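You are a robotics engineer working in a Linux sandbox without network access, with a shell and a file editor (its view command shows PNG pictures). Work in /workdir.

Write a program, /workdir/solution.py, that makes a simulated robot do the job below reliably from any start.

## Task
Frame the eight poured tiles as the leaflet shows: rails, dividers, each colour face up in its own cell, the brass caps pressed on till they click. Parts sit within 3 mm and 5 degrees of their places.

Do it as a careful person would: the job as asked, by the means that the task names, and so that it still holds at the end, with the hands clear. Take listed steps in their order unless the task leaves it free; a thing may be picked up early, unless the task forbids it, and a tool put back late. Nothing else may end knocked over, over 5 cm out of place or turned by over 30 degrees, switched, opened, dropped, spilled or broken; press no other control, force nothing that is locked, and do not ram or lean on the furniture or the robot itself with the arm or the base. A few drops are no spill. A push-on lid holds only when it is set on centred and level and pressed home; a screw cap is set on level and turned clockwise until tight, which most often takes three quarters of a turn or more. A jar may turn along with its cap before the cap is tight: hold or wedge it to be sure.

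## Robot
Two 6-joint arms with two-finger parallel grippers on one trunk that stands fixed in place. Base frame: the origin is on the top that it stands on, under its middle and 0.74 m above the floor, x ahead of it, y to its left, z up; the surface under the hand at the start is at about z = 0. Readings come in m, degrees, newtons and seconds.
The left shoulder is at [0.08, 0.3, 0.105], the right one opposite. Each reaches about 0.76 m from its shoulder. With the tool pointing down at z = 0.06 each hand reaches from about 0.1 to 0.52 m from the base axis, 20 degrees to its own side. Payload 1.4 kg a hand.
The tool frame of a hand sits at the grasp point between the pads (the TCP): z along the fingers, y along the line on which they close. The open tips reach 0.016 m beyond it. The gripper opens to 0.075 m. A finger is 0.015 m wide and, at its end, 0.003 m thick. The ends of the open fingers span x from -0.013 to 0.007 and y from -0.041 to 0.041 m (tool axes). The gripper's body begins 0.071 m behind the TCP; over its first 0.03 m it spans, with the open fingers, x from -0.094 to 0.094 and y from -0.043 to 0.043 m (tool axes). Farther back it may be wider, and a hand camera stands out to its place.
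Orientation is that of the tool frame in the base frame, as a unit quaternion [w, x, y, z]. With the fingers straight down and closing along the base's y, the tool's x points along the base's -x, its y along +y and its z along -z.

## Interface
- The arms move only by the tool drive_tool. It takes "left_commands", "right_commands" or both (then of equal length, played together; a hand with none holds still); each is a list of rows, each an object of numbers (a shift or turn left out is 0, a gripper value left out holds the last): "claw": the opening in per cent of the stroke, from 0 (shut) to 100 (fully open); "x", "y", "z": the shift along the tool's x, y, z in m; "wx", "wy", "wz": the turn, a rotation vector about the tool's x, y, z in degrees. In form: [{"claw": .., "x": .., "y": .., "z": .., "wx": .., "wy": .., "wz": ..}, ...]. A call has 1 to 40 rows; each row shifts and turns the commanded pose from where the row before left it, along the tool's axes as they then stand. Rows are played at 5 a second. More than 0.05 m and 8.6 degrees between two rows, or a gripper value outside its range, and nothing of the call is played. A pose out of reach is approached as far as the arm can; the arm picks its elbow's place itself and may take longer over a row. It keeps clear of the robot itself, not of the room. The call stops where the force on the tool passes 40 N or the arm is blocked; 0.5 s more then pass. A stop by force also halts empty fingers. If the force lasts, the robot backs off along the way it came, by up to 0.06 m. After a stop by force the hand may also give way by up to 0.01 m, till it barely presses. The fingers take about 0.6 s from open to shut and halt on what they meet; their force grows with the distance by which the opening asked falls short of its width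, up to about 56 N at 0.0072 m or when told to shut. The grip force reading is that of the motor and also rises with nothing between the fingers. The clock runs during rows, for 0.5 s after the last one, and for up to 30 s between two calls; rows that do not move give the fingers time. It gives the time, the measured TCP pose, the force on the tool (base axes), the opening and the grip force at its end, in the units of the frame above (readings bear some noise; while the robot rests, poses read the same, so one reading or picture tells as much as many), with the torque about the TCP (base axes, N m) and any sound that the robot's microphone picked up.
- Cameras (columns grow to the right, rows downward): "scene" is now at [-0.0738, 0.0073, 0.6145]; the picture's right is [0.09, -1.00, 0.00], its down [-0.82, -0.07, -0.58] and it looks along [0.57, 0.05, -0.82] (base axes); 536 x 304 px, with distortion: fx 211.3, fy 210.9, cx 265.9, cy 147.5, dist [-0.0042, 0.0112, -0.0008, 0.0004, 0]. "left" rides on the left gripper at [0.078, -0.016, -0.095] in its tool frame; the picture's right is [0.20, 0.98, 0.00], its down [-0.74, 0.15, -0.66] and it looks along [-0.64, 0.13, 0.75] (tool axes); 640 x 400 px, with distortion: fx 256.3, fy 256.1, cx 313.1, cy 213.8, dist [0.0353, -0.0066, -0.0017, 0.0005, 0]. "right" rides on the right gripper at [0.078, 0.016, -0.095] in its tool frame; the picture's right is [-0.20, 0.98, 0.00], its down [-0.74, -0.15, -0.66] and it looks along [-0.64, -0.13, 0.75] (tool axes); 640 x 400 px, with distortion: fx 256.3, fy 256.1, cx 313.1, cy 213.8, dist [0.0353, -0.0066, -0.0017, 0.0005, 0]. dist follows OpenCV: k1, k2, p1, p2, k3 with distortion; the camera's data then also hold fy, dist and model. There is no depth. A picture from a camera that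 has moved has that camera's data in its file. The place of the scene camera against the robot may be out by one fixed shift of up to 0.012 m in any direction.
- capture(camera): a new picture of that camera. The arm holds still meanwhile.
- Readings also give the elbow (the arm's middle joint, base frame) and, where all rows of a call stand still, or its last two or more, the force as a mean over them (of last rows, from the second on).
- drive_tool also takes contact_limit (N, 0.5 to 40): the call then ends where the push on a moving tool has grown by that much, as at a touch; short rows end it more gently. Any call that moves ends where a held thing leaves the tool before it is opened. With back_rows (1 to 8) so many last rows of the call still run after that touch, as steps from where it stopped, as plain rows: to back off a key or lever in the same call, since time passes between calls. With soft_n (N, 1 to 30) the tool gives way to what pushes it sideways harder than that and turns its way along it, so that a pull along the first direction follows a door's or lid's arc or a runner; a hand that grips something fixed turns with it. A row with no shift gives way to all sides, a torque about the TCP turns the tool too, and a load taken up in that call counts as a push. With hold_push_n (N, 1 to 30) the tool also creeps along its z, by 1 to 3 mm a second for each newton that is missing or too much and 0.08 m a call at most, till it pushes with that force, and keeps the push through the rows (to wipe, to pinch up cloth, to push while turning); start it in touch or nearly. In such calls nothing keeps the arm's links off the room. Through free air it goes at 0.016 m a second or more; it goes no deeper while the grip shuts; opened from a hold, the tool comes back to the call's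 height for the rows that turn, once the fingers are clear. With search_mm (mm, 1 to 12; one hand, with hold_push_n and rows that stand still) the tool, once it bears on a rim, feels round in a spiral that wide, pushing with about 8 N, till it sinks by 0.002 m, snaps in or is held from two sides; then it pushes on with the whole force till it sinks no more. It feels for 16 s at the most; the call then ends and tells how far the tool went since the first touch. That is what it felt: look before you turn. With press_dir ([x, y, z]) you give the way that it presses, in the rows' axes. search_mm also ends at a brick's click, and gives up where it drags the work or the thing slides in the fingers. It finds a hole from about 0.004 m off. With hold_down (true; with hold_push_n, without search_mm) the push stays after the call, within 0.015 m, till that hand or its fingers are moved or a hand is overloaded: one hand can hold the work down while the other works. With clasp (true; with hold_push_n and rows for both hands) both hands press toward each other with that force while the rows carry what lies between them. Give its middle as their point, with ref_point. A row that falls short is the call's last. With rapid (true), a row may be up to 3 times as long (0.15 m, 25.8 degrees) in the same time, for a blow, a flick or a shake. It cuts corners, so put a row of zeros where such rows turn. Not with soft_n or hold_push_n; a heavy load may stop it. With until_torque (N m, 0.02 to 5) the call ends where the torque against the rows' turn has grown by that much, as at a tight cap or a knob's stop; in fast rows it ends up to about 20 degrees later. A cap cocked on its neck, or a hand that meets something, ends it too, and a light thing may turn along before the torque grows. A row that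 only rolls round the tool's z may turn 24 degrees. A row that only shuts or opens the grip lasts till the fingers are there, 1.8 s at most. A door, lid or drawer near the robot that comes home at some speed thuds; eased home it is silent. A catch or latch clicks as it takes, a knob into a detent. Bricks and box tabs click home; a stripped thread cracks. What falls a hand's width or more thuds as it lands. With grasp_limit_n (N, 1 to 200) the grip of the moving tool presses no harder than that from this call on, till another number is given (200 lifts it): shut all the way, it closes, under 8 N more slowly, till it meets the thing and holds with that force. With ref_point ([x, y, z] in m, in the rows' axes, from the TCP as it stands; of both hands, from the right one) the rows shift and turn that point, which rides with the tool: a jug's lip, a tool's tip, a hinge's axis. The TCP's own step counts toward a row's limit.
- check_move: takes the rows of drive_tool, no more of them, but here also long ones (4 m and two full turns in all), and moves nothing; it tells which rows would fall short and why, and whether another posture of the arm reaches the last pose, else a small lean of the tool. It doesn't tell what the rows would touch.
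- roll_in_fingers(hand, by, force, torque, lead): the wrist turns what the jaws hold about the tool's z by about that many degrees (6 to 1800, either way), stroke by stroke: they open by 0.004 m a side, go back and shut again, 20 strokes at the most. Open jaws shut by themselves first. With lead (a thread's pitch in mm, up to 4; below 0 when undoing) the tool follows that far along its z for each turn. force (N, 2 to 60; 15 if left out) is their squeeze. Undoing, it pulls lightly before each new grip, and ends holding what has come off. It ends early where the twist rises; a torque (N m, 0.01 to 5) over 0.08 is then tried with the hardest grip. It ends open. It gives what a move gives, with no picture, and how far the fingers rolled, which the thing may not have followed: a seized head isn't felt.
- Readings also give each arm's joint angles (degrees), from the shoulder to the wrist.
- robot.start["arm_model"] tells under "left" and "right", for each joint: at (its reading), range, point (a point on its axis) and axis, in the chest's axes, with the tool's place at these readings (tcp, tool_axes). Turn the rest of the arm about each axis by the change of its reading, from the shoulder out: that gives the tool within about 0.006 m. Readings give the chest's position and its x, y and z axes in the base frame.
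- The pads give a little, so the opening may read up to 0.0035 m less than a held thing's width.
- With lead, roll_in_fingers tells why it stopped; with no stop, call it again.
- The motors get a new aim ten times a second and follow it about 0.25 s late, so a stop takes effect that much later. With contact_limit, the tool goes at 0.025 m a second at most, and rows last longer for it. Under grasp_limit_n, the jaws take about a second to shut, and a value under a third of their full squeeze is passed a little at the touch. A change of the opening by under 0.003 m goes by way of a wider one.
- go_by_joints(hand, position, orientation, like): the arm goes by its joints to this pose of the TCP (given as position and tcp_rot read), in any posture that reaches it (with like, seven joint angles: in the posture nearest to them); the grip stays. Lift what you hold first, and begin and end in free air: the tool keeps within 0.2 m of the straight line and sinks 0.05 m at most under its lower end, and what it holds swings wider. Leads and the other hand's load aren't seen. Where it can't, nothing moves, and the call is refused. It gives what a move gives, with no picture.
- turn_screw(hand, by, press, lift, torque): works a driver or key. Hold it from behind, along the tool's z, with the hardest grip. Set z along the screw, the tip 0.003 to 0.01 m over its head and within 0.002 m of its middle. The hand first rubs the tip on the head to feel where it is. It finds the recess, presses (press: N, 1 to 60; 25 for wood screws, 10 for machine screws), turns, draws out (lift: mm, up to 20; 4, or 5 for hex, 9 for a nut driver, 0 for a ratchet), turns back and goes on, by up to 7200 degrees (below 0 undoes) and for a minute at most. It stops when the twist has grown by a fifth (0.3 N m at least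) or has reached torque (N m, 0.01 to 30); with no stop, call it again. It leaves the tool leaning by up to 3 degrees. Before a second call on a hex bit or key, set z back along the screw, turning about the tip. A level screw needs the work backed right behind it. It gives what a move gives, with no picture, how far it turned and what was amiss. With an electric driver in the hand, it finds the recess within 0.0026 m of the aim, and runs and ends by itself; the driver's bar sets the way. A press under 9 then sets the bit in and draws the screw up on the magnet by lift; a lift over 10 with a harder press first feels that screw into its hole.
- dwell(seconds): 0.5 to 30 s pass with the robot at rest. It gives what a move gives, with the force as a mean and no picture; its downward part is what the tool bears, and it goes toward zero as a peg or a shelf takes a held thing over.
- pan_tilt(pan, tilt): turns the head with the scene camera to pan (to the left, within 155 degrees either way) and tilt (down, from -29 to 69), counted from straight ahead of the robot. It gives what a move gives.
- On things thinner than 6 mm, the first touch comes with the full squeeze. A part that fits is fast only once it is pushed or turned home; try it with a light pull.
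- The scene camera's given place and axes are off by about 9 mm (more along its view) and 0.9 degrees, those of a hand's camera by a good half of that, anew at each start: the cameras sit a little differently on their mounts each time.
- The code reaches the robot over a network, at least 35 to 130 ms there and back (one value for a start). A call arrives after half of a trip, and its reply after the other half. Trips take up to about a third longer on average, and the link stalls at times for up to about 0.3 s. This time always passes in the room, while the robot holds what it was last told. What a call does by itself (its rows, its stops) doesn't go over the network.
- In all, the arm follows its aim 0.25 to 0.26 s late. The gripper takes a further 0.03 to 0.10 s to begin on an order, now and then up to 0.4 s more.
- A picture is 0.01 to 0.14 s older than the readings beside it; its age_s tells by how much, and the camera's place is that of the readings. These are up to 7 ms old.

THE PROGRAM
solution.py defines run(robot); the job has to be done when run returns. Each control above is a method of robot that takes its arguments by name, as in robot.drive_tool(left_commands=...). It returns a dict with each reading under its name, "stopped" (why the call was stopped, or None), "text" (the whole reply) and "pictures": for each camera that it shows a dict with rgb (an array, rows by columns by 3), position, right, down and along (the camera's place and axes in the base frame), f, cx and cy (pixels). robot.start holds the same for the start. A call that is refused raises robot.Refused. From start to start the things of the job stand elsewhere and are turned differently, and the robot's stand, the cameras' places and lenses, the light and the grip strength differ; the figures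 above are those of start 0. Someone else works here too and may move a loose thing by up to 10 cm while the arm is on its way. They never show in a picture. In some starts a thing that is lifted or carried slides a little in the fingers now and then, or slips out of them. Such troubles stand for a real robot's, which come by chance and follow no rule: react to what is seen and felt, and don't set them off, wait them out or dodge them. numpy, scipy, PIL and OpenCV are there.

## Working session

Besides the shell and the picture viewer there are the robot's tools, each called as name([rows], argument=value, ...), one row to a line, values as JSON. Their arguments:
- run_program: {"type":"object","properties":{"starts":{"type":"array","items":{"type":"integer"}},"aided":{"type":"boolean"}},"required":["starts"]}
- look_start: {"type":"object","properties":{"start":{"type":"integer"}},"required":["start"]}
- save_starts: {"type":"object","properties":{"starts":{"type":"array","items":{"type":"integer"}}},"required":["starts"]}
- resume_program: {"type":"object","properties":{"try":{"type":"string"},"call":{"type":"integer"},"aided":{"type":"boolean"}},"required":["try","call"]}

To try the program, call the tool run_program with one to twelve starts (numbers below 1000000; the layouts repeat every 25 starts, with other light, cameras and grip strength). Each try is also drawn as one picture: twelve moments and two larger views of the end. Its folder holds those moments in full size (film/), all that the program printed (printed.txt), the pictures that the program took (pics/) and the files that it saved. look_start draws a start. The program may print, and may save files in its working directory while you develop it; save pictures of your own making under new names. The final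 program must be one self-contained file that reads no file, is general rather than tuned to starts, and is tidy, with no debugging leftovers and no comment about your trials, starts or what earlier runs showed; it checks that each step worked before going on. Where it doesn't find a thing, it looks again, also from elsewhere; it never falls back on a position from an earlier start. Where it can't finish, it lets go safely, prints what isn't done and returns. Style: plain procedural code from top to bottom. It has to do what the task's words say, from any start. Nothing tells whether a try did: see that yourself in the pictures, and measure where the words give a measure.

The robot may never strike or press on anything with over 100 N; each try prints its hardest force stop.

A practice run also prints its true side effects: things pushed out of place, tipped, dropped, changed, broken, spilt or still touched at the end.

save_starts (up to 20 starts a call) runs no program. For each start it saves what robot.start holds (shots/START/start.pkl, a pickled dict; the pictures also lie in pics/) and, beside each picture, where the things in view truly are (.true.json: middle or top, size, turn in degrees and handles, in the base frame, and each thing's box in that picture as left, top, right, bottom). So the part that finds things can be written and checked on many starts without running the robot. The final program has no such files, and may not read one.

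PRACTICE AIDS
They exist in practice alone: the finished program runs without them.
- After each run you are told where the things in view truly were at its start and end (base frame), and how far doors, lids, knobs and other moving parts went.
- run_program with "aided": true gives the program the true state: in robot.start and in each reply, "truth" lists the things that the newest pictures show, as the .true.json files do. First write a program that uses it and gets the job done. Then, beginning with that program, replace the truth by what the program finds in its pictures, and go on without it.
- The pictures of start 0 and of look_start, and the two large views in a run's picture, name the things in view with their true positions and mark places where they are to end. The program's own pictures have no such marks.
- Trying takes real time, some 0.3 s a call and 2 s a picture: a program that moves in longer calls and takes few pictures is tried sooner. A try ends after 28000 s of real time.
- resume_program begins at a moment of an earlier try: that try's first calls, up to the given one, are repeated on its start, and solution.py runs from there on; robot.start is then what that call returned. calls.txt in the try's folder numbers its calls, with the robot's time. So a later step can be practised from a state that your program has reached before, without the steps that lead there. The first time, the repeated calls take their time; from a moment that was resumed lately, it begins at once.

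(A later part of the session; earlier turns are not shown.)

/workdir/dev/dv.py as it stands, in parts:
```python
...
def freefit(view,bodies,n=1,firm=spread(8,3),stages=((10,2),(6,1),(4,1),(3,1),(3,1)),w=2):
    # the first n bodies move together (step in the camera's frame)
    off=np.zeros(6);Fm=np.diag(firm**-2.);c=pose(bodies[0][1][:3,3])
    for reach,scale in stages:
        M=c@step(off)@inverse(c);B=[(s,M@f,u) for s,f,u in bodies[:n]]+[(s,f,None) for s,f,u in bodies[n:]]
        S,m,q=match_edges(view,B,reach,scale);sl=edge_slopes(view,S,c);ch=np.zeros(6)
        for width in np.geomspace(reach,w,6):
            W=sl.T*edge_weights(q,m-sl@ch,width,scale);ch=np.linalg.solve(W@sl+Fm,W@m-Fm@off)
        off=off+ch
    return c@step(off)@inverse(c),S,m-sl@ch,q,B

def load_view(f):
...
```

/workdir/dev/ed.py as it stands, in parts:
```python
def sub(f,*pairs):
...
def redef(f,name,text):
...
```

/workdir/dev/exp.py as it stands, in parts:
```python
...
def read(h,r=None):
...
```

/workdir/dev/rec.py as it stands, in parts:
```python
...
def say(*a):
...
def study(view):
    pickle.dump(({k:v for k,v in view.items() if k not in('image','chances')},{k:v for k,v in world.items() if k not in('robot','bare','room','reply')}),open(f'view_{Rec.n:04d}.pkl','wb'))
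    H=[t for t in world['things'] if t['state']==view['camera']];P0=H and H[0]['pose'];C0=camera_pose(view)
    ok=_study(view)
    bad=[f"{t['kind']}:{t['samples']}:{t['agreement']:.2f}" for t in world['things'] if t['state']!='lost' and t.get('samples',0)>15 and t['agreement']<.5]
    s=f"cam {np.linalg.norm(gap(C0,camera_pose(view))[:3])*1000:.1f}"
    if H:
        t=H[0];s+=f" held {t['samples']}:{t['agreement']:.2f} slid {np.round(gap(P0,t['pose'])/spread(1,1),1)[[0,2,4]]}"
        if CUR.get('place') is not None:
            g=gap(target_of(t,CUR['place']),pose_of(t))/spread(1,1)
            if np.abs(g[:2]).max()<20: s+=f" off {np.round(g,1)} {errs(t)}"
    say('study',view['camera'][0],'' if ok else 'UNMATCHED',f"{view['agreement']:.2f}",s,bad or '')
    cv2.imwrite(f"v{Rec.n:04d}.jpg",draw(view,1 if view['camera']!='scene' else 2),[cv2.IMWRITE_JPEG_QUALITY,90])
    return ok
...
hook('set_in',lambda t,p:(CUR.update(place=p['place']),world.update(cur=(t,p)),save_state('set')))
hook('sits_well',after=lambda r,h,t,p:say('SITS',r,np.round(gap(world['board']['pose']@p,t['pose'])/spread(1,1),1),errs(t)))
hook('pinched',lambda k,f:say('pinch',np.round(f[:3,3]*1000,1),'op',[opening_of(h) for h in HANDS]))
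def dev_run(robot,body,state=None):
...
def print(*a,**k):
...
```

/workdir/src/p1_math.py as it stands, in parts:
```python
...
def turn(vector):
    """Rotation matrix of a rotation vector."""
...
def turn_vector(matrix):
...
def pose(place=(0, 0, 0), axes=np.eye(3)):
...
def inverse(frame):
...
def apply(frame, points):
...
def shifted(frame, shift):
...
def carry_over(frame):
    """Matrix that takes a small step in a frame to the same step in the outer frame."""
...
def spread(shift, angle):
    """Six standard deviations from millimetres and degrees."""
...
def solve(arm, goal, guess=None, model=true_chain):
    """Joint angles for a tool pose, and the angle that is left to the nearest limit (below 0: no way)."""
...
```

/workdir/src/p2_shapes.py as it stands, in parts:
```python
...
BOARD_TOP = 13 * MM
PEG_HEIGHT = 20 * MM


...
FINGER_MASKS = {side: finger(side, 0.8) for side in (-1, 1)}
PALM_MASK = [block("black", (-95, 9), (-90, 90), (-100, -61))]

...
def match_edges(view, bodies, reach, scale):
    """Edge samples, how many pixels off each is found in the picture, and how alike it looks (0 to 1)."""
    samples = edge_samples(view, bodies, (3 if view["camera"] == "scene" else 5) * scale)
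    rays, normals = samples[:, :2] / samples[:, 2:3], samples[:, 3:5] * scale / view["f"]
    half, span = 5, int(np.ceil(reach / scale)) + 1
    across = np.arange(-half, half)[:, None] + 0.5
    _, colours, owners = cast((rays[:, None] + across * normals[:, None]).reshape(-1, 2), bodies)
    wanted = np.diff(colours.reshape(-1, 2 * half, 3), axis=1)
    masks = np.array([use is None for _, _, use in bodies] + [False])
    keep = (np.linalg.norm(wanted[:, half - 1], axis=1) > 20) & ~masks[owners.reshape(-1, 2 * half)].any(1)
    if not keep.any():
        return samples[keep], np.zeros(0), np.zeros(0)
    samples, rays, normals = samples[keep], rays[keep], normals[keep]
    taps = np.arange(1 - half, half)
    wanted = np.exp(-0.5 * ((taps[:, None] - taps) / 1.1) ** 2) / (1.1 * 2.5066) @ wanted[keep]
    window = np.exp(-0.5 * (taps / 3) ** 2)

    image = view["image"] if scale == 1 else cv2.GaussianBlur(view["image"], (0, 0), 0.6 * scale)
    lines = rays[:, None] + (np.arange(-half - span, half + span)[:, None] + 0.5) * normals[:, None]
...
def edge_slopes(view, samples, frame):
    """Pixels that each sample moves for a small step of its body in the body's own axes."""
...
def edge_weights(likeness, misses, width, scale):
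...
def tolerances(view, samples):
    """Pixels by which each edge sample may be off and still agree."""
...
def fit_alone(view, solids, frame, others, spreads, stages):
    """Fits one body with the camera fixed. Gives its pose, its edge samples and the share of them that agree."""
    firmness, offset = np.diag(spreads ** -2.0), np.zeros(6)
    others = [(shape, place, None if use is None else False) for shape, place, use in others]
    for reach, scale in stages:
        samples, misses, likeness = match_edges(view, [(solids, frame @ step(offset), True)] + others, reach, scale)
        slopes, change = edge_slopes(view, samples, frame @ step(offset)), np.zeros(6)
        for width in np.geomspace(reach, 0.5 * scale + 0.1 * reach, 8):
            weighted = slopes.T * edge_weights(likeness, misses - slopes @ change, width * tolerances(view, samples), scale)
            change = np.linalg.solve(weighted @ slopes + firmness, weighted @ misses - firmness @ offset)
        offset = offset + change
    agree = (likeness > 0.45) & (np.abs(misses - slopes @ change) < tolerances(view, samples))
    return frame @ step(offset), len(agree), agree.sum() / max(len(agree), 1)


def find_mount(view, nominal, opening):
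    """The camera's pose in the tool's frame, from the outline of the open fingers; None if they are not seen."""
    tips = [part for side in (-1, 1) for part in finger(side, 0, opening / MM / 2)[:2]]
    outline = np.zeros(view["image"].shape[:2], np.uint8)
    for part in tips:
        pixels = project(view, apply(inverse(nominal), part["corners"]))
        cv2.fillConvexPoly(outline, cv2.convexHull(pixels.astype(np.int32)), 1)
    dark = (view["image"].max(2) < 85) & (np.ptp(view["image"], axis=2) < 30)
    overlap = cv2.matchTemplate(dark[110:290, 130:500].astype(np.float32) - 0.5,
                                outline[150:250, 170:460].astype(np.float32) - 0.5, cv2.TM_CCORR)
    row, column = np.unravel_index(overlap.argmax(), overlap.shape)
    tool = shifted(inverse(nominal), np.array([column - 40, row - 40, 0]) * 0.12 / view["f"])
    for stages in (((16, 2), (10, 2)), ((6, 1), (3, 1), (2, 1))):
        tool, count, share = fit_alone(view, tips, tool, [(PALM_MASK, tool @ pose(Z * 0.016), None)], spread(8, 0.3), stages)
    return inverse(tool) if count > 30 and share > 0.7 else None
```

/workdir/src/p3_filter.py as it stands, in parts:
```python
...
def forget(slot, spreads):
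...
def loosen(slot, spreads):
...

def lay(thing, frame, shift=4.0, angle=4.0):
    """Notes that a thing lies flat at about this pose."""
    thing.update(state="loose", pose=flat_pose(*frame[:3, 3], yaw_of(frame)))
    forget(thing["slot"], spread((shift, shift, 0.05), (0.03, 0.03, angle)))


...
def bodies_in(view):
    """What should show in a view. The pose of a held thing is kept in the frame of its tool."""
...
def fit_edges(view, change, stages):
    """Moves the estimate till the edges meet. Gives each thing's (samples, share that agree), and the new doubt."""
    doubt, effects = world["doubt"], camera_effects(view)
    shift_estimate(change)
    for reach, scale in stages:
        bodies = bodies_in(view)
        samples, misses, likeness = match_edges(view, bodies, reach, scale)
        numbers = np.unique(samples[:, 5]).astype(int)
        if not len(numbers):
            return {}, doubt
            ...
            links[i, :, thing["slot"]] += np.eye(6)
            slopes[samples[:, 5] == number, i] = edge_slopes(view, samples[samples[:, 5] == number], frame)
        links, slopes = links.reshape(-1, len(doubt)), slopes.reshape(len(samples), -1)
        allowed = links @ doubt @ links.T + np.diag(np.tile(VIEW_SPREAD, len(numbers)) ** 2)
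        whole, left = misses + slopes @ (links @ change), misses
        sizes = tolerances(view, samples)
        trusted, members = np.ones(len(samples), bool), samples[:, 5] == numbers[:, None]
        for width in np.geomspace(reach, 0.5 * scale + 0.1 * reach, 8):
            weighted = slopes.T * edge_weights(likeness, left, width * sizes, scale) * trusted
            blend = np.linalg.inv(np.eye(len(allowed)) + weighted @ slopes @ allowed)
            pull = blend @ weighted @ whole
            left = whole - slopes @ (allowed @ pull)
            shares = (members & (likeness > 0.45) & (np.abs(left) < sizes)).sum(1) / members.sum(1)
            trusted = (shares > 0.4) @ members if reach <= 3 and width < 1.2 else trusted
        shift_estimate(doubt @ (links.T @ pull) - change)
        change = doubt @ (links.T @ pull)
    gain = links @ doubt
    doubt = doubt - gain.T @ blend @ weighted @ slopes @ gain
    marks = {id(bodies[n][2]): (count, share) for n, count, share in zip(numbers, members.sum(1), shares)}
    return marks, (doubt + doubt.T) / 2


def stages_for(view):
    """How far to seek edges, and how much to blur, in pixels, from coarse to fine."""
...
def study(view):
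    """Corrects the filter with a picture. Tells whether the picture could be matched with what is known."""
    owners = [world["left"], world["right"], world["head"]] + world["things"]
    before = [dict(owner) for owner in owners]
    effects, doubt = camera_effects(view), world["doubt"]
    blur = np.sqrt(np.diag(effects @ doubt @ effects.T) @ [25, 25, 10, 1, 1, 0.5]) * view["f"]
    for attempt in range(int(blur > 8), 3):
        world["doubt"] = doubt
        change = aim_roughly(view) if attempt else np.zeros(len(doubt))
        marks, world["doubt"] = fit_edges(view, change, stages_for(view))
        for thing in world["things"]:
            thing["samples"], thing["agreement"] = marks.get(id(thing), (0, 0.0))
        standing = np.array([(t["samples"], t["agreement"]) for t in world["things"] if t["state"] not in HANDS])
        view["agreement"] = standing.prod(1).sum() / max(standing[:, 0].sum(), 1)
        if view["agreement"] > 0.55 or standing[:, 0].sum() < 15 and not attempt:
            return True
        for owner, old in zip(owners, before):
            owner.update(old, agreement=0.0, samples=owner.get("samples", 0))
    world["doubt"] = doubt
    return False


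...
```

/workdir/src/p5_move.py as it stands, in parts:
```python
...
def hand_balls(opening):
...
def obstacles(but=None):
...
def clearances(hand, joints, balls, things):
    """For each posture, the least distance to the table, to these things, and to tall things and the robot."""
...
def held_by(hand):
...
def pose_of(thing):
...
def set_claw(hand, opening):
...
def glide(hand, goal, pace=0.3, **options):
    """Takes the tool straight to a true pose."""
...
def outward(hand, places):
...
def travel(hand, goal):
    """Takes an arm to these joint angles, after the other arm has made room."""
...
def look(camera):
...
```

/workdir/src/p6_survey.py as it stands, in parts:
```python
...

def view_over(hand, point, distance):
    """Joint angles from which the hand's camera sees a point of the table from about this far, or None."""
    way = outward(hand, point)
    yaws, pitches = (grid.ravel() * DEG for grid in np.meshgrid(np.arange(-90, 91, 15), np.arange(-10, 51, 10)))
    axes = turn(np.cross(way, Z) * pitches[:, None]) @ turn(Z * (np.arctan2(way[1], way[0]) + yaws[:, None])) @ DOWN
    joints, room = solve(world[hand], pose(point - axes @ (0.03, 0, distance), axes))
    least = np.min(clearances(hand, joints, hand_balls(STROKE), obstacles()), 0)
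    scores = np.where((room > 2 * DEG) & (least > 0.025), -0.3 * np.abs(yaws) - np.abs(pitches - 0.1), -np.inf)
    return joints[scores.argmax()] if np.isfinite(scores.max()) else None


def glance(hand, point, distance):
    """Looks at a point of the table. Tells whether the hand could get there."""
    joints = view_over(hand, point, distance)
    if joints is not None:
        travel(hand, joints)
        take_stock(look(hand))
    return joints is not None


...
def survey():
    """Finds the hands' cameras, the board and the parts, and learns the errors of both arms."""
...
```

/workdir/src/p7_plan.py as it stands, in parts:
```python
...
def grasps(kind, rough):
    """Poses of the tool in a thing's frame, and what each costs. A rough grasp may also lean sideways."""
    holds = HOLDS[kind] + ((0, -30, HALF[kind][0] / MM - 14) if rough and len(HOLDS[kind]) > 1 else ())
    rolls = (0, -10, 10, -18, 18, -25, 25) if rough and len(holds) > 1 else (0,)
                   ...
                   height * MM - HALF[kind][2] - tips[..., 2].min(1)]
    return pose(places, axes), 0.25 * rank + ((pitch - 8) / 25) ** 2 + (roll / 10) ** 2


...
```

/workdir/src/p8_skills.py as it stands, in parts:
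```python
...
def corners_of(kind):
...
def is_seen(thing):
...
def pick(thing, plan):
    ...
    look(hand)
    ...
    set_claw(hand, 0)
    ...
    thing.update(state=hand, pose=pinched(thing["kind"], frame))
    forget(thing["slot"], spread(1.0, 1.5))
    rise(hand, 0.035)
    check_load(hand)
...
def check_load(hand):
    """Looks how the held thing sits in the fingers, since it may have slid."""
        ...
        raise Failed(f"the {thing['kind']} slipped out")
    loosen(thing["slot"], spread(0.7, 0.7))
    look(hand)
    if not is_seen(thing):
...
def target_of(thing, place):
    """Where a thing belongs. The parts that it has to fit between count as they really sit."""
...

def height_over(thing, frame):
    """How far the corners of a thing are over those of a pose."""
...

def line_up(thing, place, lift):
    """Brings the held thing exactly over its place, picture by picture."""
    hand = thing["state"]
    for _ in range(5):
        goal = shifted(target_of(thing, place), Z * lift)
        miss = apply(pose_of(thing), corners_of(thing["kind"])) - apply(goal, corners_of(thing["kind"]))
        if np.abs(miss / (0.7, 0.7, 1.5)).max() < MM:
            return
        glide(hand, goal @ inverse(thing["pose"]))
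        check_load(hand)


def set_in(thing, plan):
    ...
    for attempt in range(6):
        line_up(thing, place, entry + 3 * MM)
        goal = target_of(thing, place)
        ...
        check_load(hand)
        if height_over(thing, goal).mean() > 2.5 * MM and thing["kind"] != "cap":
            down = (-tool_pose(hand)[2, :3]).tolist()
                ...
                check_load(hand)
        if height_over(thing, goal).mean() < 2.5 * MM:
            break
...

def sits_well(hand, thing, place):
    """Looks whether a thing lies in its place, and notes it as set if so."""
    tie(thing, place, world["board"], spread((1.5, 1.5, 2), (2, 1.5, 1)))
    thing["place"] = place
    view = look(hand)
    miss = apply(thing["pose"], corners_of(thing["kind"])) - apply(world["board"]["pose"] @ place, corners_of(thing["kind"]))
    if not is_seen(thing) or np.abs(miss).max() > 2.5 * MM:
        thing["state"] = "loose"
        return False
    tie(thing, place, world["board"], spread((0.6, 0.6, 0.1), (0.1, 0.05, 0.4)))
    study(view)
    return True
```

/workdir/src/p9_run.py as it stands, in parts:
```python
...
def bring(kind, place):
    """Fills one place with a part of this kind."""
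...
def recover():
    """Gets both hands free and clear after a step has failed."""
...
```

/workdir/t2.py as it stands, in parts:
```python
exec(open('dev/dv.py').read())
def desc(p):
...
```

View /workdir/pics/m.png

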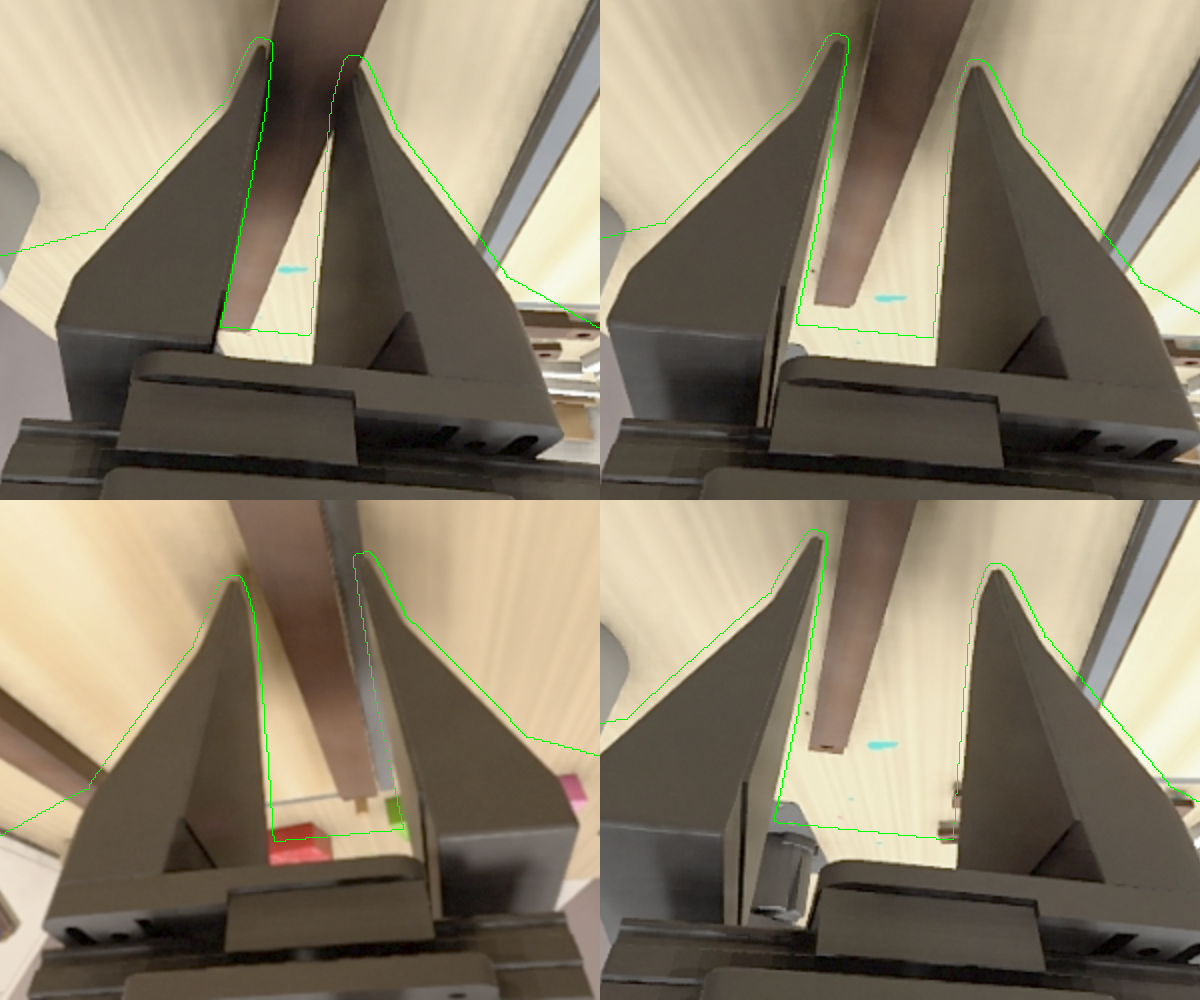

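```bash
cd /workdir; export OPENBLAS_NUM_THREADS=1; cat > /tmp/e.py <<'E'
exec(open('/workdir/dev/ed.py').read())
sub('p2','(-100, -61))]','(-100, -64.5))]','pose(Z * 0.016), None)]','pose(Z * 0.0195), None)]')
E
python3 /tmp/e.py; cat > t3.py <<'E'
exec(open('dev/dv.py').read())
for ns in ((39,41,43,47,51,53),(69,71,75,81,83),(100,102,108)):
  v=load_view(f'runs/012_start100/view_{ns[0]:04d}.pkl');P0=held_by('left')['pose']
  for n in ns:
    v=load_view(f'runs/012_start100/view_{n:04d}.pkl');t=held_by('left');M=world['left']['mount']
    B=[b for b in bodies_in(v) if b[2] is not t]
    f,c,s=fit_alone(v,SHAPES[t['kind']],inverse(M)@P0,B,spread(3,3),stages_for(v)+((3,1),))
    d=M@f@inverse(P0);print(n,np.r_[apply(d,np.array([[0,0,.012]]))[0]*1000-(0,0,12),turn_vector(d[:3,:3])/DEG],c,round(s,2))
    if n in(39,47,75):
        S,m,q=match_edges(v,[(SHAPES[t['kind']],f,True)]+[(a,b,None if u is None else False) for a,b,u in B],3,1)
        L=apply(inverse(f),S[:,:3])*1000;sl=edge_slopes(v,S,f);G={}
        for l,mm,qq,s_ in zip(L,m,q,sl):
            ax=0 if min(abs(abs(l[0])-144),abs(abs(l[0])-121.5))<.01 and abs(l[1])<10.99 else 1
            key=(ax,round(l[ax]),round(l[2]),int(l[0]//60) if ax else 0)
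            if qq>.45: G.setdefault(key,[]).append(mm/s_[ax]*1000)
        print('   ',' '.join(f"{'xy'[k[0]]}{k[1]},z{k[2]},{k[3]}:{np.median(g):.2f}({len(g)})" for k,g in sorted(G.items()) if len(g)>1))
E
python3 t3.py
```

```text
39 [-0.76  0.94  4.03 -0.17  1.43 -0.49] 165 0.82
    x121,z0,0:0.11(12) x121,z6,0:-0.31(11) x144,z-6,0:0.13(14) x144,z0,0:0.01(14) y-11,z0,2:0.08(14) y-11,z6,-2:0.06(4) y-11,z6,-1:0.14(8) y-11,z6,0:0.12(6) y-11,z6,1:0.08(15) y11,z-6,1:-0.21(17) y11,z6,1:-0.17(16)
41 [-0.89  0.51  2.66  0.2   0.3  -0.24] 167 0.84
43 [-0.63  1.22  1.2  -0.21  0.26 -1.04] 165 0.83
47 [-0.59  0.94  4.02 -0.14  2.01 -0.66] 165 0.79
    x121,z0,0:0.27(12) x121,z6,0:-0.14(11) x144,z-6,0:0.13(4) x144,z0,0:-0.13(2) y-11,z0,2:-0.08(7) y-11,z6,-2:0.20(4) y-11,z6,-1:0.16(7) y-11,z6,0:0.19(6) y-11,z6,1:0.07(15) y11,z-6,1:-0.24(17) y11,z-6,2:0.06(15) y11,z0,2:0.12(13) y11,z6,1:-0.20(15)
51 [-0.79  0.56  2.73  0.09  0.7  -0.27] 165 0.82
53 [ 2.09  0.44 -1.68 -0.38  4.33 -0.77] 166 0.66
69 [-0.43  0.61  4.3  -0.3   1.43 -0.32] 165 0.87
71 [-0.33 -1.05 -0.28  1.85 -0.27 -0.17] 163 0.87
75 [-0.43  0.77  4.6  -0.07  1.62 -0.43] 163 0.93
    x121,z0,0:0.20(12) x121,z6,0:-0.11(11) x144,z-6,0:0.03(10) x144,z0,0:-0.06(10) y-11,z0,2:-0.01(14) y-11,z6,-2:-0.01(3) y-11,z6,-1:0.20(8) y-11,z6,0:0.20(6) y-11,z6,1:-0.00(14) y11,z-6,1:-0.33(17) y11,z-6,2:0.06(15) y11,z0,2:0.14(13) y11,z6,1:-0.23(15)
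81 [-0.58  0.45  3.6   0.39  0.75 -0.22] 164 0.96
83 [ 2.28 -1.42 -2.58 -0.54  2.01 -0.8 ] 177 0.64
100 [-4.3   1.21  8.02 -1.56 -3.98  0.43] 157 0.7
102 [-4.21  0.92  7.18 -0.44 -4.03  0.25] 157 0.95
108 [-4.13  0.85  6.97 -0.59 -3.98  0.23] 158 0.92
```

```bash
cd /workdir; export OPENBLAS_NUM_THREADS=1; cat > cal7.py <<'E'
exec(open('dev/dv.py').read())
import collections
G=collections.defaultdict(list)
fs=sum([sorted(glob.glob(f'runs/{d}/view_*.pkl')) for d in sys.argv[1:]],[])
for f in fs:
    v=load_view(f)
    if v['camera']=='scene': continue
    if not study(v) or v['agreement']<.85: continue
    B=bodies_in(v);S,m,q=match_edges(v,B,3,1)
    for n,(sol,fr,t) in enumerate(B):
        if not t or t['state'] in HANDS or t['agreement']<.7: continue
        k=(S[:,5]==n)&(q>.55)
        L=apply(inverse(fr),S[k,:3])*1000;sl=edge_slopes(v,S[k],fr)[:,:3]/1000
        kind='tile' if t['kind'] in TILES else t['kind']
        eye=inverse(fr)[:3,3]*1000
        C=np.vstack([p['corners'] for p in sol])*1000
        for l,mm,s_,d in zip(L,m[k],sl,S[k,2]):
            on=[np.abs(C[:,i]-l[i]).min()<.01 for i in range(3)]
            if not on[2] or on[0]==on[1] or kind=='cap': continue
            ax=0 if on[0] else 1
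            if abs(s_[ax])<.8: continue
            facing=(eye[ax]-l[ax])*l[ax]>0
            G[(kind,'xy'[ax] if kind!='tile' else 'x',round(abs(l[ax]),1),round(l[2],1),'front' if facing else 'back')].append((mm/s_[ax]*np.sign(l[ax]),abs(s_[ax]),s_[2]/s_[ax]*np.sign(l[ax])))
for k,g in sorted(G.items()):
    g=np.array(g);a=g[g[:,1]>1.7];b=g[g[:,1]<=1.7]
    if len(g)>40: print(*k,*[f"| {np.median(x[:,0]):.2f}mm {np.median(x[:,0]*x[:,1]):.2f}px n{len(x)}" if len(x)>10 else '| -' for x in (a,b)])
E
time python3 cal7.py 009_start119 010_start100 011_start100 012_start100
```

```text
board x 80.0 -4.0 front | -0.22mm -0.43px n191 | -0.28mm -0.42px n254
board x 80.0 4.0 back | -0.10mm -0.21px n105 | -0.20mm -0.23px n685
board x 80.0 4.0 front | -0.02mm -0.05px n371 | -0.01mm -0.02px n499
board y 144.0 4.0 back | - | -0.13mm -0.18px n105
board y 144.0 4.0 front | 0.02mm 0.05px n2591 | -
long rail x 121.5 0.0 front | 0.22mm 0.44px n560 | -
long rail x 121.5 6.0 front | -0.04mm -0.09px n563 | -
long rail x 144.0 -6.0 front | -0.13mm -0.35px n217 | -
long rail x 144.0 -0.0 back | - | 0.07mm 0.07px n42
long rail x 144.0 0.0 front | -0.05mm -0.15px n201 | -
long rail y 11.0 -6.0 front | -0.03mm -0.06px n514 | -0.26mm -0.31px n2256
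long rail y 11.0 0.0 back | 0.02mm 0.05px n303 | 0.60mm 0.75px n168
long rail y 11.0 0.0 front | 0.15mm 0.31px n443 | 0.37mm 0.49px n1203
long rail y 11.0 6.0 back | 0.07mm 0.15px n295 | -0.11mm -0.12px n2436
long rail y 11.0 6.0 front | 0.03mm 0.06px n344 | 0.06mm 0.07px n2478
nest x 80.7 -5.7 back | -0.11mm -0.22px n68 | -0.28mm -0.42px n64
nest x 80.7 5.7 back | -0.24mm -0.53px n104 | -0.24mm -0.29px n174
nest x 80.7 5.7 front | -0.16mm -0.31px n423 | -0.12mm -0.17px n528
nest x 90.9 -5.7 front | -0.01mm -0.02px n161 | 0.02mm 0.02px n342
nest x 90.9 5.7 back | 0.13mm 0.27px n1163 | 0.21mm 0.26px n1333
nest x 90.9 5.7 front | -0.04mm -0.08px n195 | 0.06mm 0.10px n339
nest y 144.7 5.7 back | - | 0.09mm 0.13px n62
nest y 144.7 5.7 front | -0.02mm -0.06px n2272 | -
nest y 155.1 -5.7 front | 0.01mm 0.04px n1330 | -
nest y 155.1 5.7 back | - | 0.18mm 0.20px n104
nest y 155.1 5.7 front | -0.06mm -0.20px n1492 | -
tile x 25.0 -10.0 front | 0.01mm 0.02px n18 | -0.36mm -0.36px n124
tile x 25.0 10.0 back | - | -0.13mm -0.13px n89
tile x 25.0 10.0 front | - | 0.05mm 0.07px n156
real	0m40.456s
user	0m39.857s
sys	0m0.627s
```

```bash
cd /workdir; export OPENBLAS_NUM_THREADS=1; cat > /tmp/e.py <<'E'
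exec(open('/workdir/dev/ed.py').read())
sub('p2','''    masks = np.array([use is None for _, _, use in bodies] + [False])
    keep = (np.linalg.norm(wanted[:, half - 1], axis=1) > 20) & ~masks[owners.reshape(-1, 2 * half)].any(1)
''','''    masks, owners = np.array([use is None for _, _, use in bodies] + [False]), owners.reshape(-1, 2 * half)
    samples = np.c_[samples, (owners[:, [0, -1]] == samples[:, 5:]) @ (1, -1)]
    keep = (np.linalg.norm(wanted[:, half - 1], axis=1) > 20) & ~masks[owners].any(1)
''','''    """Edge samples, how many pixels off each is found in the picture, and how alike it looks (0 to 1)."""''',
'''    """Edge samples (with the way out of their body), how many pixels off each is found, and how alike it looks."""''',
'''            weighted = slopes.T * edge_weights(likeness, misses - slopes @ change, width * tolerances(view, samples), scale)
''','''            weighted = weigh(samples, slopes, likeness, (misses - slopes @ change) / (width * tolerances(view, samples)), scale)
''')
redef('p2','edge_weights','''
def weigh(samples, slopes, likeness, misses, scale):
    """Weighted slopes for a fit. Light and blur make a whole body look a little fatter or thinner; that is let pass."""
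    weights = np.clip((likeness - 0.35) / 0.4, 0, 1) / (1.5 * scale * (1 + misses ** 2)) ** 2
    growth = (samples[:, 5] == np.unique(samples[:, 5])[:, None]) * samples[:, 6]
    weighted = slopes.T * weights
    return weighted - weighted @ growth.T / (growth ** 2 @ weights + GROWTH ** -2) @ (growth * weights)
''')
sub('p2','PEG_HEIGHT = 20 * MM\n','GROWTH = 0.6\n')
sub('p3','weighted = slopes.T * edge_weights(likeness, left, width * sizes, scale) * trusted','weighted = weigh(samples, slopes, likeness * trusted, left / (width * sizes), scale)',
'''def lay(''','''def loosen_grip(thing, spreads):
    """A held thing may have moved by so much about the point where it is pinched, in the tool's axes."""
    link = carry_over(inverse(thing["pose"]) @ pose(Z * 0.011))
    world["doubt"][np.ix_(thing["slot"], thing["slot"])] += link * spreads ** 2 @ link.T


def lay(''')
E
python3 /tmp/e.py; grep -n "PEG_HEIGHT\|edge_weights" src/*.py; cat > t3.py <<'E'
exec(open('dev/dv.py').read())
for GROWTH in (.01,.6,2):
 for ns in ((39,41,43,45,47,49,51,53),(69,71,73,75,77,79,81,83)):
  v=load_view(f'runs/012_start100/view_{ns[0]:04d}.pkl');t=held_by('left');P0=P=t['pose'];sl=t['slot']
  forget(sl,spread(.05,.05));loosen_grip(t,spread((.6,.3,.5),(.5,.6,.5)));C=world['doubt'][np.ix_(sl,sl)];o=[]
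  for n in ns:
    v=load_view(f'runs/012_start100/view_{n:04d}.pkl');t=held_by('left');t['pose']=P;forget(sl,np.zeros(6));world['doubt'][np.ix_(sl,sl)]=C
    loosen_grip(t,spread((.7,.05,.2),(.05,.7,.05)));study(v);P=t['pose'];C=world['doubt'][np.ix_(sl,sl)]
    d=P@inverse(P0);r=np.r_[apply(d,np.array([[0,0,.012]]))[0]*1000-(0,0,12),turn_vector(d[:3,:3])/DEG]
    o.append(f"{r[0]:.1f},{r[2]:.1f},p{r[4]:.1f} a{t['agreement']:.2f} z{pose_of(t)[2,3]*1000:.0f}")
  print(GROWTH,' | '.join(o))
print('true 64 41 45 46 47 49 26;  59 45 43 46 49 48 29')
E
python3 t3.py
```

```text
0.01 -0.8,1.2,p0.1 a0.83 z39 | -0.8,1.6,p0.1 a0.87 z63 | -0.8,1.8,p0.1 a0.84 z40 | -0.8,2.0,p0.4 a0.84 z44 | -0.8,2.2,p0.5 a0.86 z45 | -0.8,2.3,p0.6 a0.83 z46 | -0.8,2.4,p0.6 a0.81 z48 | -0.8,2.4,p0.7 a0.77 z25
0.01 -0.6,1.2,p-0.7 a0.87 z42 | -0.7,1.7,p-0.7 a0.70 z60 | -0.7,2.1,p-0.4 a0.98 z45 | -0.7,2.4,p-0.1 a0.98 z43 | -0.7,2.7,p0.0 a0.97 z45 | -0.7,2.9,p0.1 a0.95 z48 | -0.7,3.0,p0.2 a0.96 z46 | -0.3,3.1,p-0.5 a0.77 z26
0.6 -0.6,0.4,p0.1 a0.83 z40 | -0.5,0.6,p0.2 a0.87 z64 | -0.4,0.6,p0.3 a0.86 z41 | -0.4,0.6,p0.4 a0.89 z45 | -0.5,0.6,p0.3 a0.86 z47 | -0.6,0.6,p0.0 a0.85 z48 | -0.5,0.7,p0.3 a0.85 z50 | -0.7,0.8,p0.3 a0.81 z27
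0.6 0.1,0.3,p0.2 a0.81 z42 | -0.3,0.5,p-0.5 a0.69 z61 | -0.4,0.8,p-0.3 a0.96 z46 | -0.4,1.2,p-0.1 a0.95 z44 | -0.5,1.2,p-0.4 a0.96 z47 | -0.4,1.5,p0.1 a0.92 z49 | -0.5,1.6,p0.0 a0.95 z48 | -0.3,1.9,p-0.8 a0.78 z28
2 -0.5,0.3,p0.1 a0.83 z40 | -0.4,0.3,p0.2 a0.86 z65 | -0.3,0.2,p0.3 a0.82 z41 | -0.4,0.1,p-0.0 a0.79 z46 | -0.4,-0.0,p-0.1 a0.78 z48 | -0.4,-0.1,p-0.0 a0.78 z49 | -0.2,-0.1,p0.4 a0.81 z50 | 1.3,-0.9,p1.9 a0.64 z26
2 0.2,0.1,p0.3 a0.81 z42 | -0.2,0.2,p-0.5 a0.72 z62 | -0.3,0.4,p-0.3 a0.90 z47 | -0.4,0.8,p-0.1 a0.97 z45 | -0.5,0.9,p-0.5 a0.96 z48 | -0.4,1.2,p-0.0 a0.94 z50 | -0.4,1.3,p0.0 a0.95 z48 | -0.3,1.7,p-0.8 a0.76 z28
true 64 41 45 46 47 49 26;  59 45 43 46 49 48 29
```

```bash
cd /workdir; export OPENBLAS_NUM_THREADS=1; cat > /tmp/e.py <<'E'
exec(open('/workdir/dev/ed.py').read())
redef('p6','view_over','''
def view_over(hand, point, distance, across):
    """Joint angles from which the hand's camera sees a point from about this far, aslant along across; or None."""
    way = outward(hand, point)
    yaws, pitches = (grid.ravel() * DEG for grid in np.meshgrid(np.arange(-90, 91, 15), np.arange(-10, 51, 10)))
    axes = turn(np.cross(way, Z) * pitches[:, None]) @ turn(Z * (np.arctan2(way[1], way[0]) + yaws[:, None])) @ DOWN
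    joints, room = solve(world[hand], pose(point - axes @ (0.03, 0, distance), axes))
    least = np.min(clearances(hand, joints, hand_balls(STROKE), obstacles()), 0)
    slant = np.abs(axes @ (-0.048, 0, distance + 0.095) @ across) / (distance + 0.1)
    scores = 5 * np.minimum(slant, 0.6) - 0.3 * np.abs(yaws) - np.abs(pitches - 0.1)
    scores = np.where((room > 2 * DEG) & (least > 0.025), scores, -np.inf)
    return joints[scores.argmax()] if np.isfinite(scores.max()) else None
''')
sub('p6','joints = view_over(hand, point, distance)','joints = view_over(hand, point, distance, np.zeros(3))')
sub('p3','''            thing["samples"], thing["agreement"] = marks.get(id(thing), (0, 0.0))
''','''            thing["samples"], thing["agreement"], thing["worse half"] = marks.get(id(thing), (0, 0.0, 0.0))
''','''            shares = (members & (likeness > 0.45) & (np.abs(left) < sizes)).sum(1) / members.sum(1)
''','''            agreeing = members & (likeness > 0.45) & (np.abs(left) < sizes)
            shares = agreeing.sum(1) / members.sum(1)
''','''    marks = {id(bodies[n][2]): (count, share) for n, count, share in zip(numbers, members.sum(1), shares)}
''','''    ahead = np.array([apply(inverse(bodies[number][1]), samples[:, :3])[:, 0] > 0 for number in numbers])
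    halves = np.min([((agreeing & half).sum(1) + 2) / ((members & half).sum(1) + 3) for half in (ahead, ~ahead)], 0)
    marks = {id(bodies[number][2]): mark for number, *mark in zip(numbers, members.sum(1), shares, halves)}
''',"Gives each thing's (samples, share that agree), and the new doubt.","Gives each thing's samples and shares that agree, and the new doubt.")
sub('p7','((pitch - 8) / 25) ** 2','((pitch - 12) / 25) ** 2')
sub('p8','''    forget(thing["slot"], spread(1.0, 1.5))
''','''    forget(thing["slot"], spread(0.05, 0.05))
    loosen_grip(thing, spread((0.6, 0.3, 0.5), (0.5, 0.6, 0.5)))
''','''    loosen(thing["slot"], spread(0.7, 0.7))
''','''    along, down = (0.2, 0.2) if thing["kind"] == "cap" else (0.6, 0.6) if thing["kind"] in TILES else (0.6, 0.2)
    loosen_grip(thing, spread((along, 0.05, down), (0.05, 0.6, 0.05)))
''')
redef('p8','line_up','''
def line_up(thing, place, lift):
    """Brings the held thing exactly over its place. It comes down in steps, so that friction acts one way."""
    hand = thing["state"]
    for spare in (8, 4, 0, 3, 0, 3, 0):
        glide(hand, shifted(target_of(thing, place), Z * (lift + spare * MM)) @ inverse(thing["pose"]))
        check_load(hand)
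        miss = miss_of(thing, shifted(target_of(thing, place), Z * lift))
        if spare < 8 and np.abs(miss[:, :2]).max() < 0.8 * MM and np.ptp(miss[:, 2]) < 3 * MM:
            return
''')
redef('p8','height_over','''
def miss_of(thing, frame):
    """How far the lower corners of a thing are from those of a pose."""
    return apply(pose_of(thing), corners_of(thing["kind"])) - apply(frame, corners_of(thing["kind"]))
''')
sub('p8','if height_over(thing, goal).mean() > 2.5 * MM and','if miss_of(thing, goal)[:, 2].mean() > 2.5 * MM and',
'if height_over(thing, goal).mean() < 2.5 * MM:','if miss_of(thing, goal)[:, 2].mean() < 2.5 * MM or thing["kind"] == "cap":',
'line_up(thing, place, entry + 3 * MM)','line_up(thing, place, entry + 2 * MM)')
redef('p8','sits_well','''
def sits_well(hand, thing, place):
    """Looks whether a thing lies in its place, and notes it as set if so. A bar is looked at from the side."""
    tie(thing, place, world["board"], spread((0.7, 0.7, 0.2), (0.2, 0.1, 0.03 / HALF[thing["kind"]][0])))
    thing["place"] = place
    set_claw(hand, STROKE)
    if HALF[thing["kind"]][0] > 0.05:
        joints = view_over(hand, thing["pose"][:3, 3], 0.11, thing["pose"][:3, 1])
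        if joints is not None:
            travel(hand, joints)
    look(hand)
    if not is_seen(thing) or thing["worse half"] < 0.5 or np.abs(miss_of(thing, world["board"]["pose"] @ place)).max() > 2.5 * MM:
        thing["state"] = "loose"
    return thing["state"] == "set"
''')
sub('/workdir/dev/rec.py',"say('SITS',r,","say('SITS',r,t['samples'],round(t['agreement'],2),round(t['worse half'],2),")
E
python3 /tmp/e.py; cat > solution.py <<'E'
exec(open('/workdir/dev/dv.py').read())
exec(open('/workdir/dev/rec.py').read())
def body():
    survey()
    for places in STEPS:
        for kind,place in places:
            for _ in range(2):
                try: bring(kind,place);break
                except Failed as e: print(e);recover()
def run(robot):
    dev_run(robot,body)
E
```

```text
(no output)
```

run_program(starts=[100], aided=true)

```text
start 100: the program ran to its end; ended at 1374 s after 788 calls; force stops 2, the hardest at 40 N; side effects: none; picture: runs/013_start100/film.png
truly, at the start (base frame, m): long frame rail middle [0.497, 0.035, 0.006], turned -89.0 degrees; short frame rail middle [0.295, -0.173, 0.006], turned -3.0 degrees; long frame rail middle [0.17, 0.032, 0.006], turned 75.0 degrees; short frame rail middle [0.285, -0.236, 0.006], turned 9.0 degrees; long divider middle [0.343, -0.285, 0.005], turned 0.0 degrees; short divider middle [0.411, -0.212, 0.005], turned -99.0 degrees; short divider middle [0.577, -0.308, 0.005], turned 64.0 degrees; short divider middle [0.442, -0.348, 0.005], turned -9.0 degrees; teal poured tile middle [0.199, 0.361, 0.01], turned 114.0 degrees; gold poured tile middle [0.272, 0.451, 0.01], turned 80.0 degrees; cream poured tile middle [0.499, 0.243, 0.01], turned 92.0 degrees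; green poured tile middle [0.251, 0.245, 0.01], turned -167.0 degrees; blue poured tile middle [0.581, 0.399, 0.01], turned -179.0 degrees; purple poured tile middle [0.464, 0.356, 0.01], turned 129.0 degrees; pink poured tile middle [0.175, 0.246, 0.01], turned -6.0 degrees; red poured tile middle [0.358, 0.282, 0.01], turned -170.0 degrees
truly, at the end (base frame, m): long frame rail middle [0.293, 0.025, 0.019], turned -90.0 degrees; short frame rail middle [0.363, -0.109, 0.019], turned 0.0 degrees; long frame rail middle [0.432, 0.025, 0.019], turned 90.0 degrees; short frame rail middle [0.285, -0.236, 0.006], turned 9.0 degrees; long divider middle [0.379, 0.023, 0.018], turned 78.0 degrees; short divider middle [0.405, -0.006, 0.029], turned 155.0 degrees; short divider middle [0.577, -0.308, 0.005], turned 64.0 degrees; short divider middle [0.37, -0.288, 0.005], turned 4.0 degrees; teal poured tile middle [0.382, 0.122, 0.03], turned -4.0 degrees; gold poured tile middle [0.397, 0.057, 0.032], turned 89.0 degrees; cream poured tile middle [0.499, 0.241, 0.01], turned 91.0 degrees; green poured tile middle [0.396, -0.073, 0.023], turned 180.0 degrees; blue poured tile middle [0.637, 0.348, 0.01], turned -179.0 degrees; purple poured tile middle [0.332, 0.065, 0.023], turned 178.0 degrees; pink poured tile middle [0.321, 0.005, 0.03], turned 90.0 degrees; red poured tile middle [0.323, -0.07, 0.03], turned -91.0 degrees
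the left arm stopped: stopped in row 32 (left hand): the force on the tool passed its limit at 40 N (the readings are from after the stop); the commanded pose is now the measured one
the left arm stopped: stopped in row 3 (left hand): the force on the tool passed its limit at 40 N (the readings are from after the stop); the commanded pose is now the measured one
the cap is not seen in the fingers
the right arm can't reach that far
the cap is not between the fingers
the cap is not seen in the fingers
the cap is not seen in the fingers
the cap is not between the fingers
the cap is not between the fingers
the cap is not between the fingers
the short divider does not sit right
the short divider does not sit right
the short divider does not sit right
the short divider does not sit right
the short divider is not seen in the fingers
the short divider is not seen in the fingers
the teal does not go in
the teal is not seen in the fingers
the gold is not seen in the fingers
the gold is not where it was
the cream is not seen in the fingers
the cream is not seen in the fingers
the green is not seen in the fingers
the blue is not where it was
the left arm did not get to its place
the pink is not seen in the fingers
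there is no way to take the pink
the red is not seen in the fingers
the red is not seen in the fingers
```

```bash
cd /workdir; tail -1 runs/013_start100/log.txt; cat > lg.sh <<'E'
#!/bin/bash
# lg.sh run from to : compact log between call numbers
awk -v a=$2 -v b=$3 '{n=substr($1,2)+0} n>=a&&n<=b' runs/$1*/log.txt | sed -E 's/ +/ /g; s/\[ /[/g; s/ \]/]/g; s/study //; s/drive /d/; s/^\[([0-9]+) [0-9]+s\]/\1/; s/\{.stopped.: .TOUCH.\}/TOUCH/; s/([0-9])\.0?([] ,])/\1\2/g' | cut -c1-${4:-170}
E
chmod +x lg.sh; grep -n "BRING\|SITS\|PRINT" runs/013_start100/log.txt | cut -d: -f2- | cut -c1-110 | head -32
```

```text
[788 1374s] real 2244.0088477134705
[25 63s] === BRING long rail [69.  0.]
[49 92s] SITS True 220 0.99 0.97 [ 0.1  0.4  0.   0.  -0.1 -0. ] true z 19 t0
[49 92s] === BRING long rail [-69.   0.]
[76 123s] SITS True 240 0.98 0.97 [-0.3 -0.5  0.1  0.  -0.   0.1] true z 19 t0
[76 123s] === BRING short rail [  0. 133.]
[79 140s] PRINT the left arm stopped: stopped in row 32 (left hand): the force on the tool passed its limit at
[79 140s] === BRING short rail [  0. 133.]
[81 144s] PRINT the left arm stopped: stopped in row 3 (left hand): the force on the tool passed its limit at 
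[81 144s] === BRING short rail [   0. -133.]
[109 186s] SITS True 86 0.97 0.94 [-0.5  0.1 -0.   0.  -0.   0.1] true z 19 t0
[109 186s] === BRING cap [ 69. 133.]
[122 205s] PRINT the cap is not seen in the fingers
[124 208s] === BRING cap [ 69. 133.]
[139 227s] PRINT the right arm can't reach that far
[141 231s] === BRING cap [  69. -133.]
[147 241s] PRINT the cap is not between the fingers
[148 242s] === BRING cap [  69. -133.]
[162 257s] PRINT the cap is not seen in the fingers
[164 260s] === BRING cap [-69. 133.]
[178 275s] PRINT the cap is not seen in the fingers
[180 279s] === BRING cap [-69. 133.]
[186 288s] PRINT the cap is not between the fingers
[187 289s] === BRING cap [ -69. -133.]
[193 296s] PRINT the cap is not between the fingers
[194 299s] === BRING cap [ -69. -133.]
[200 306s] PRINT the cap is not between the fingers
[201 308s] === BRING long divider [0. 0.]
[227 349s] SITS True 220 0.94 0.89 [ 1.2 -0.3  0.1  0.  -0.  -0.1] true z 18 t0
[227 349s] === BRING short divider [ 0. 64.]
[263 407s] SITS False 74 0.38 0.27 [ 0.1  0.7  0.1 -0.  -0.   0.2] true z 22 t4
[263 407s] PRINT the short divider does not sit right
[263 407s] === BRING short divider [ 0. 64.]
```

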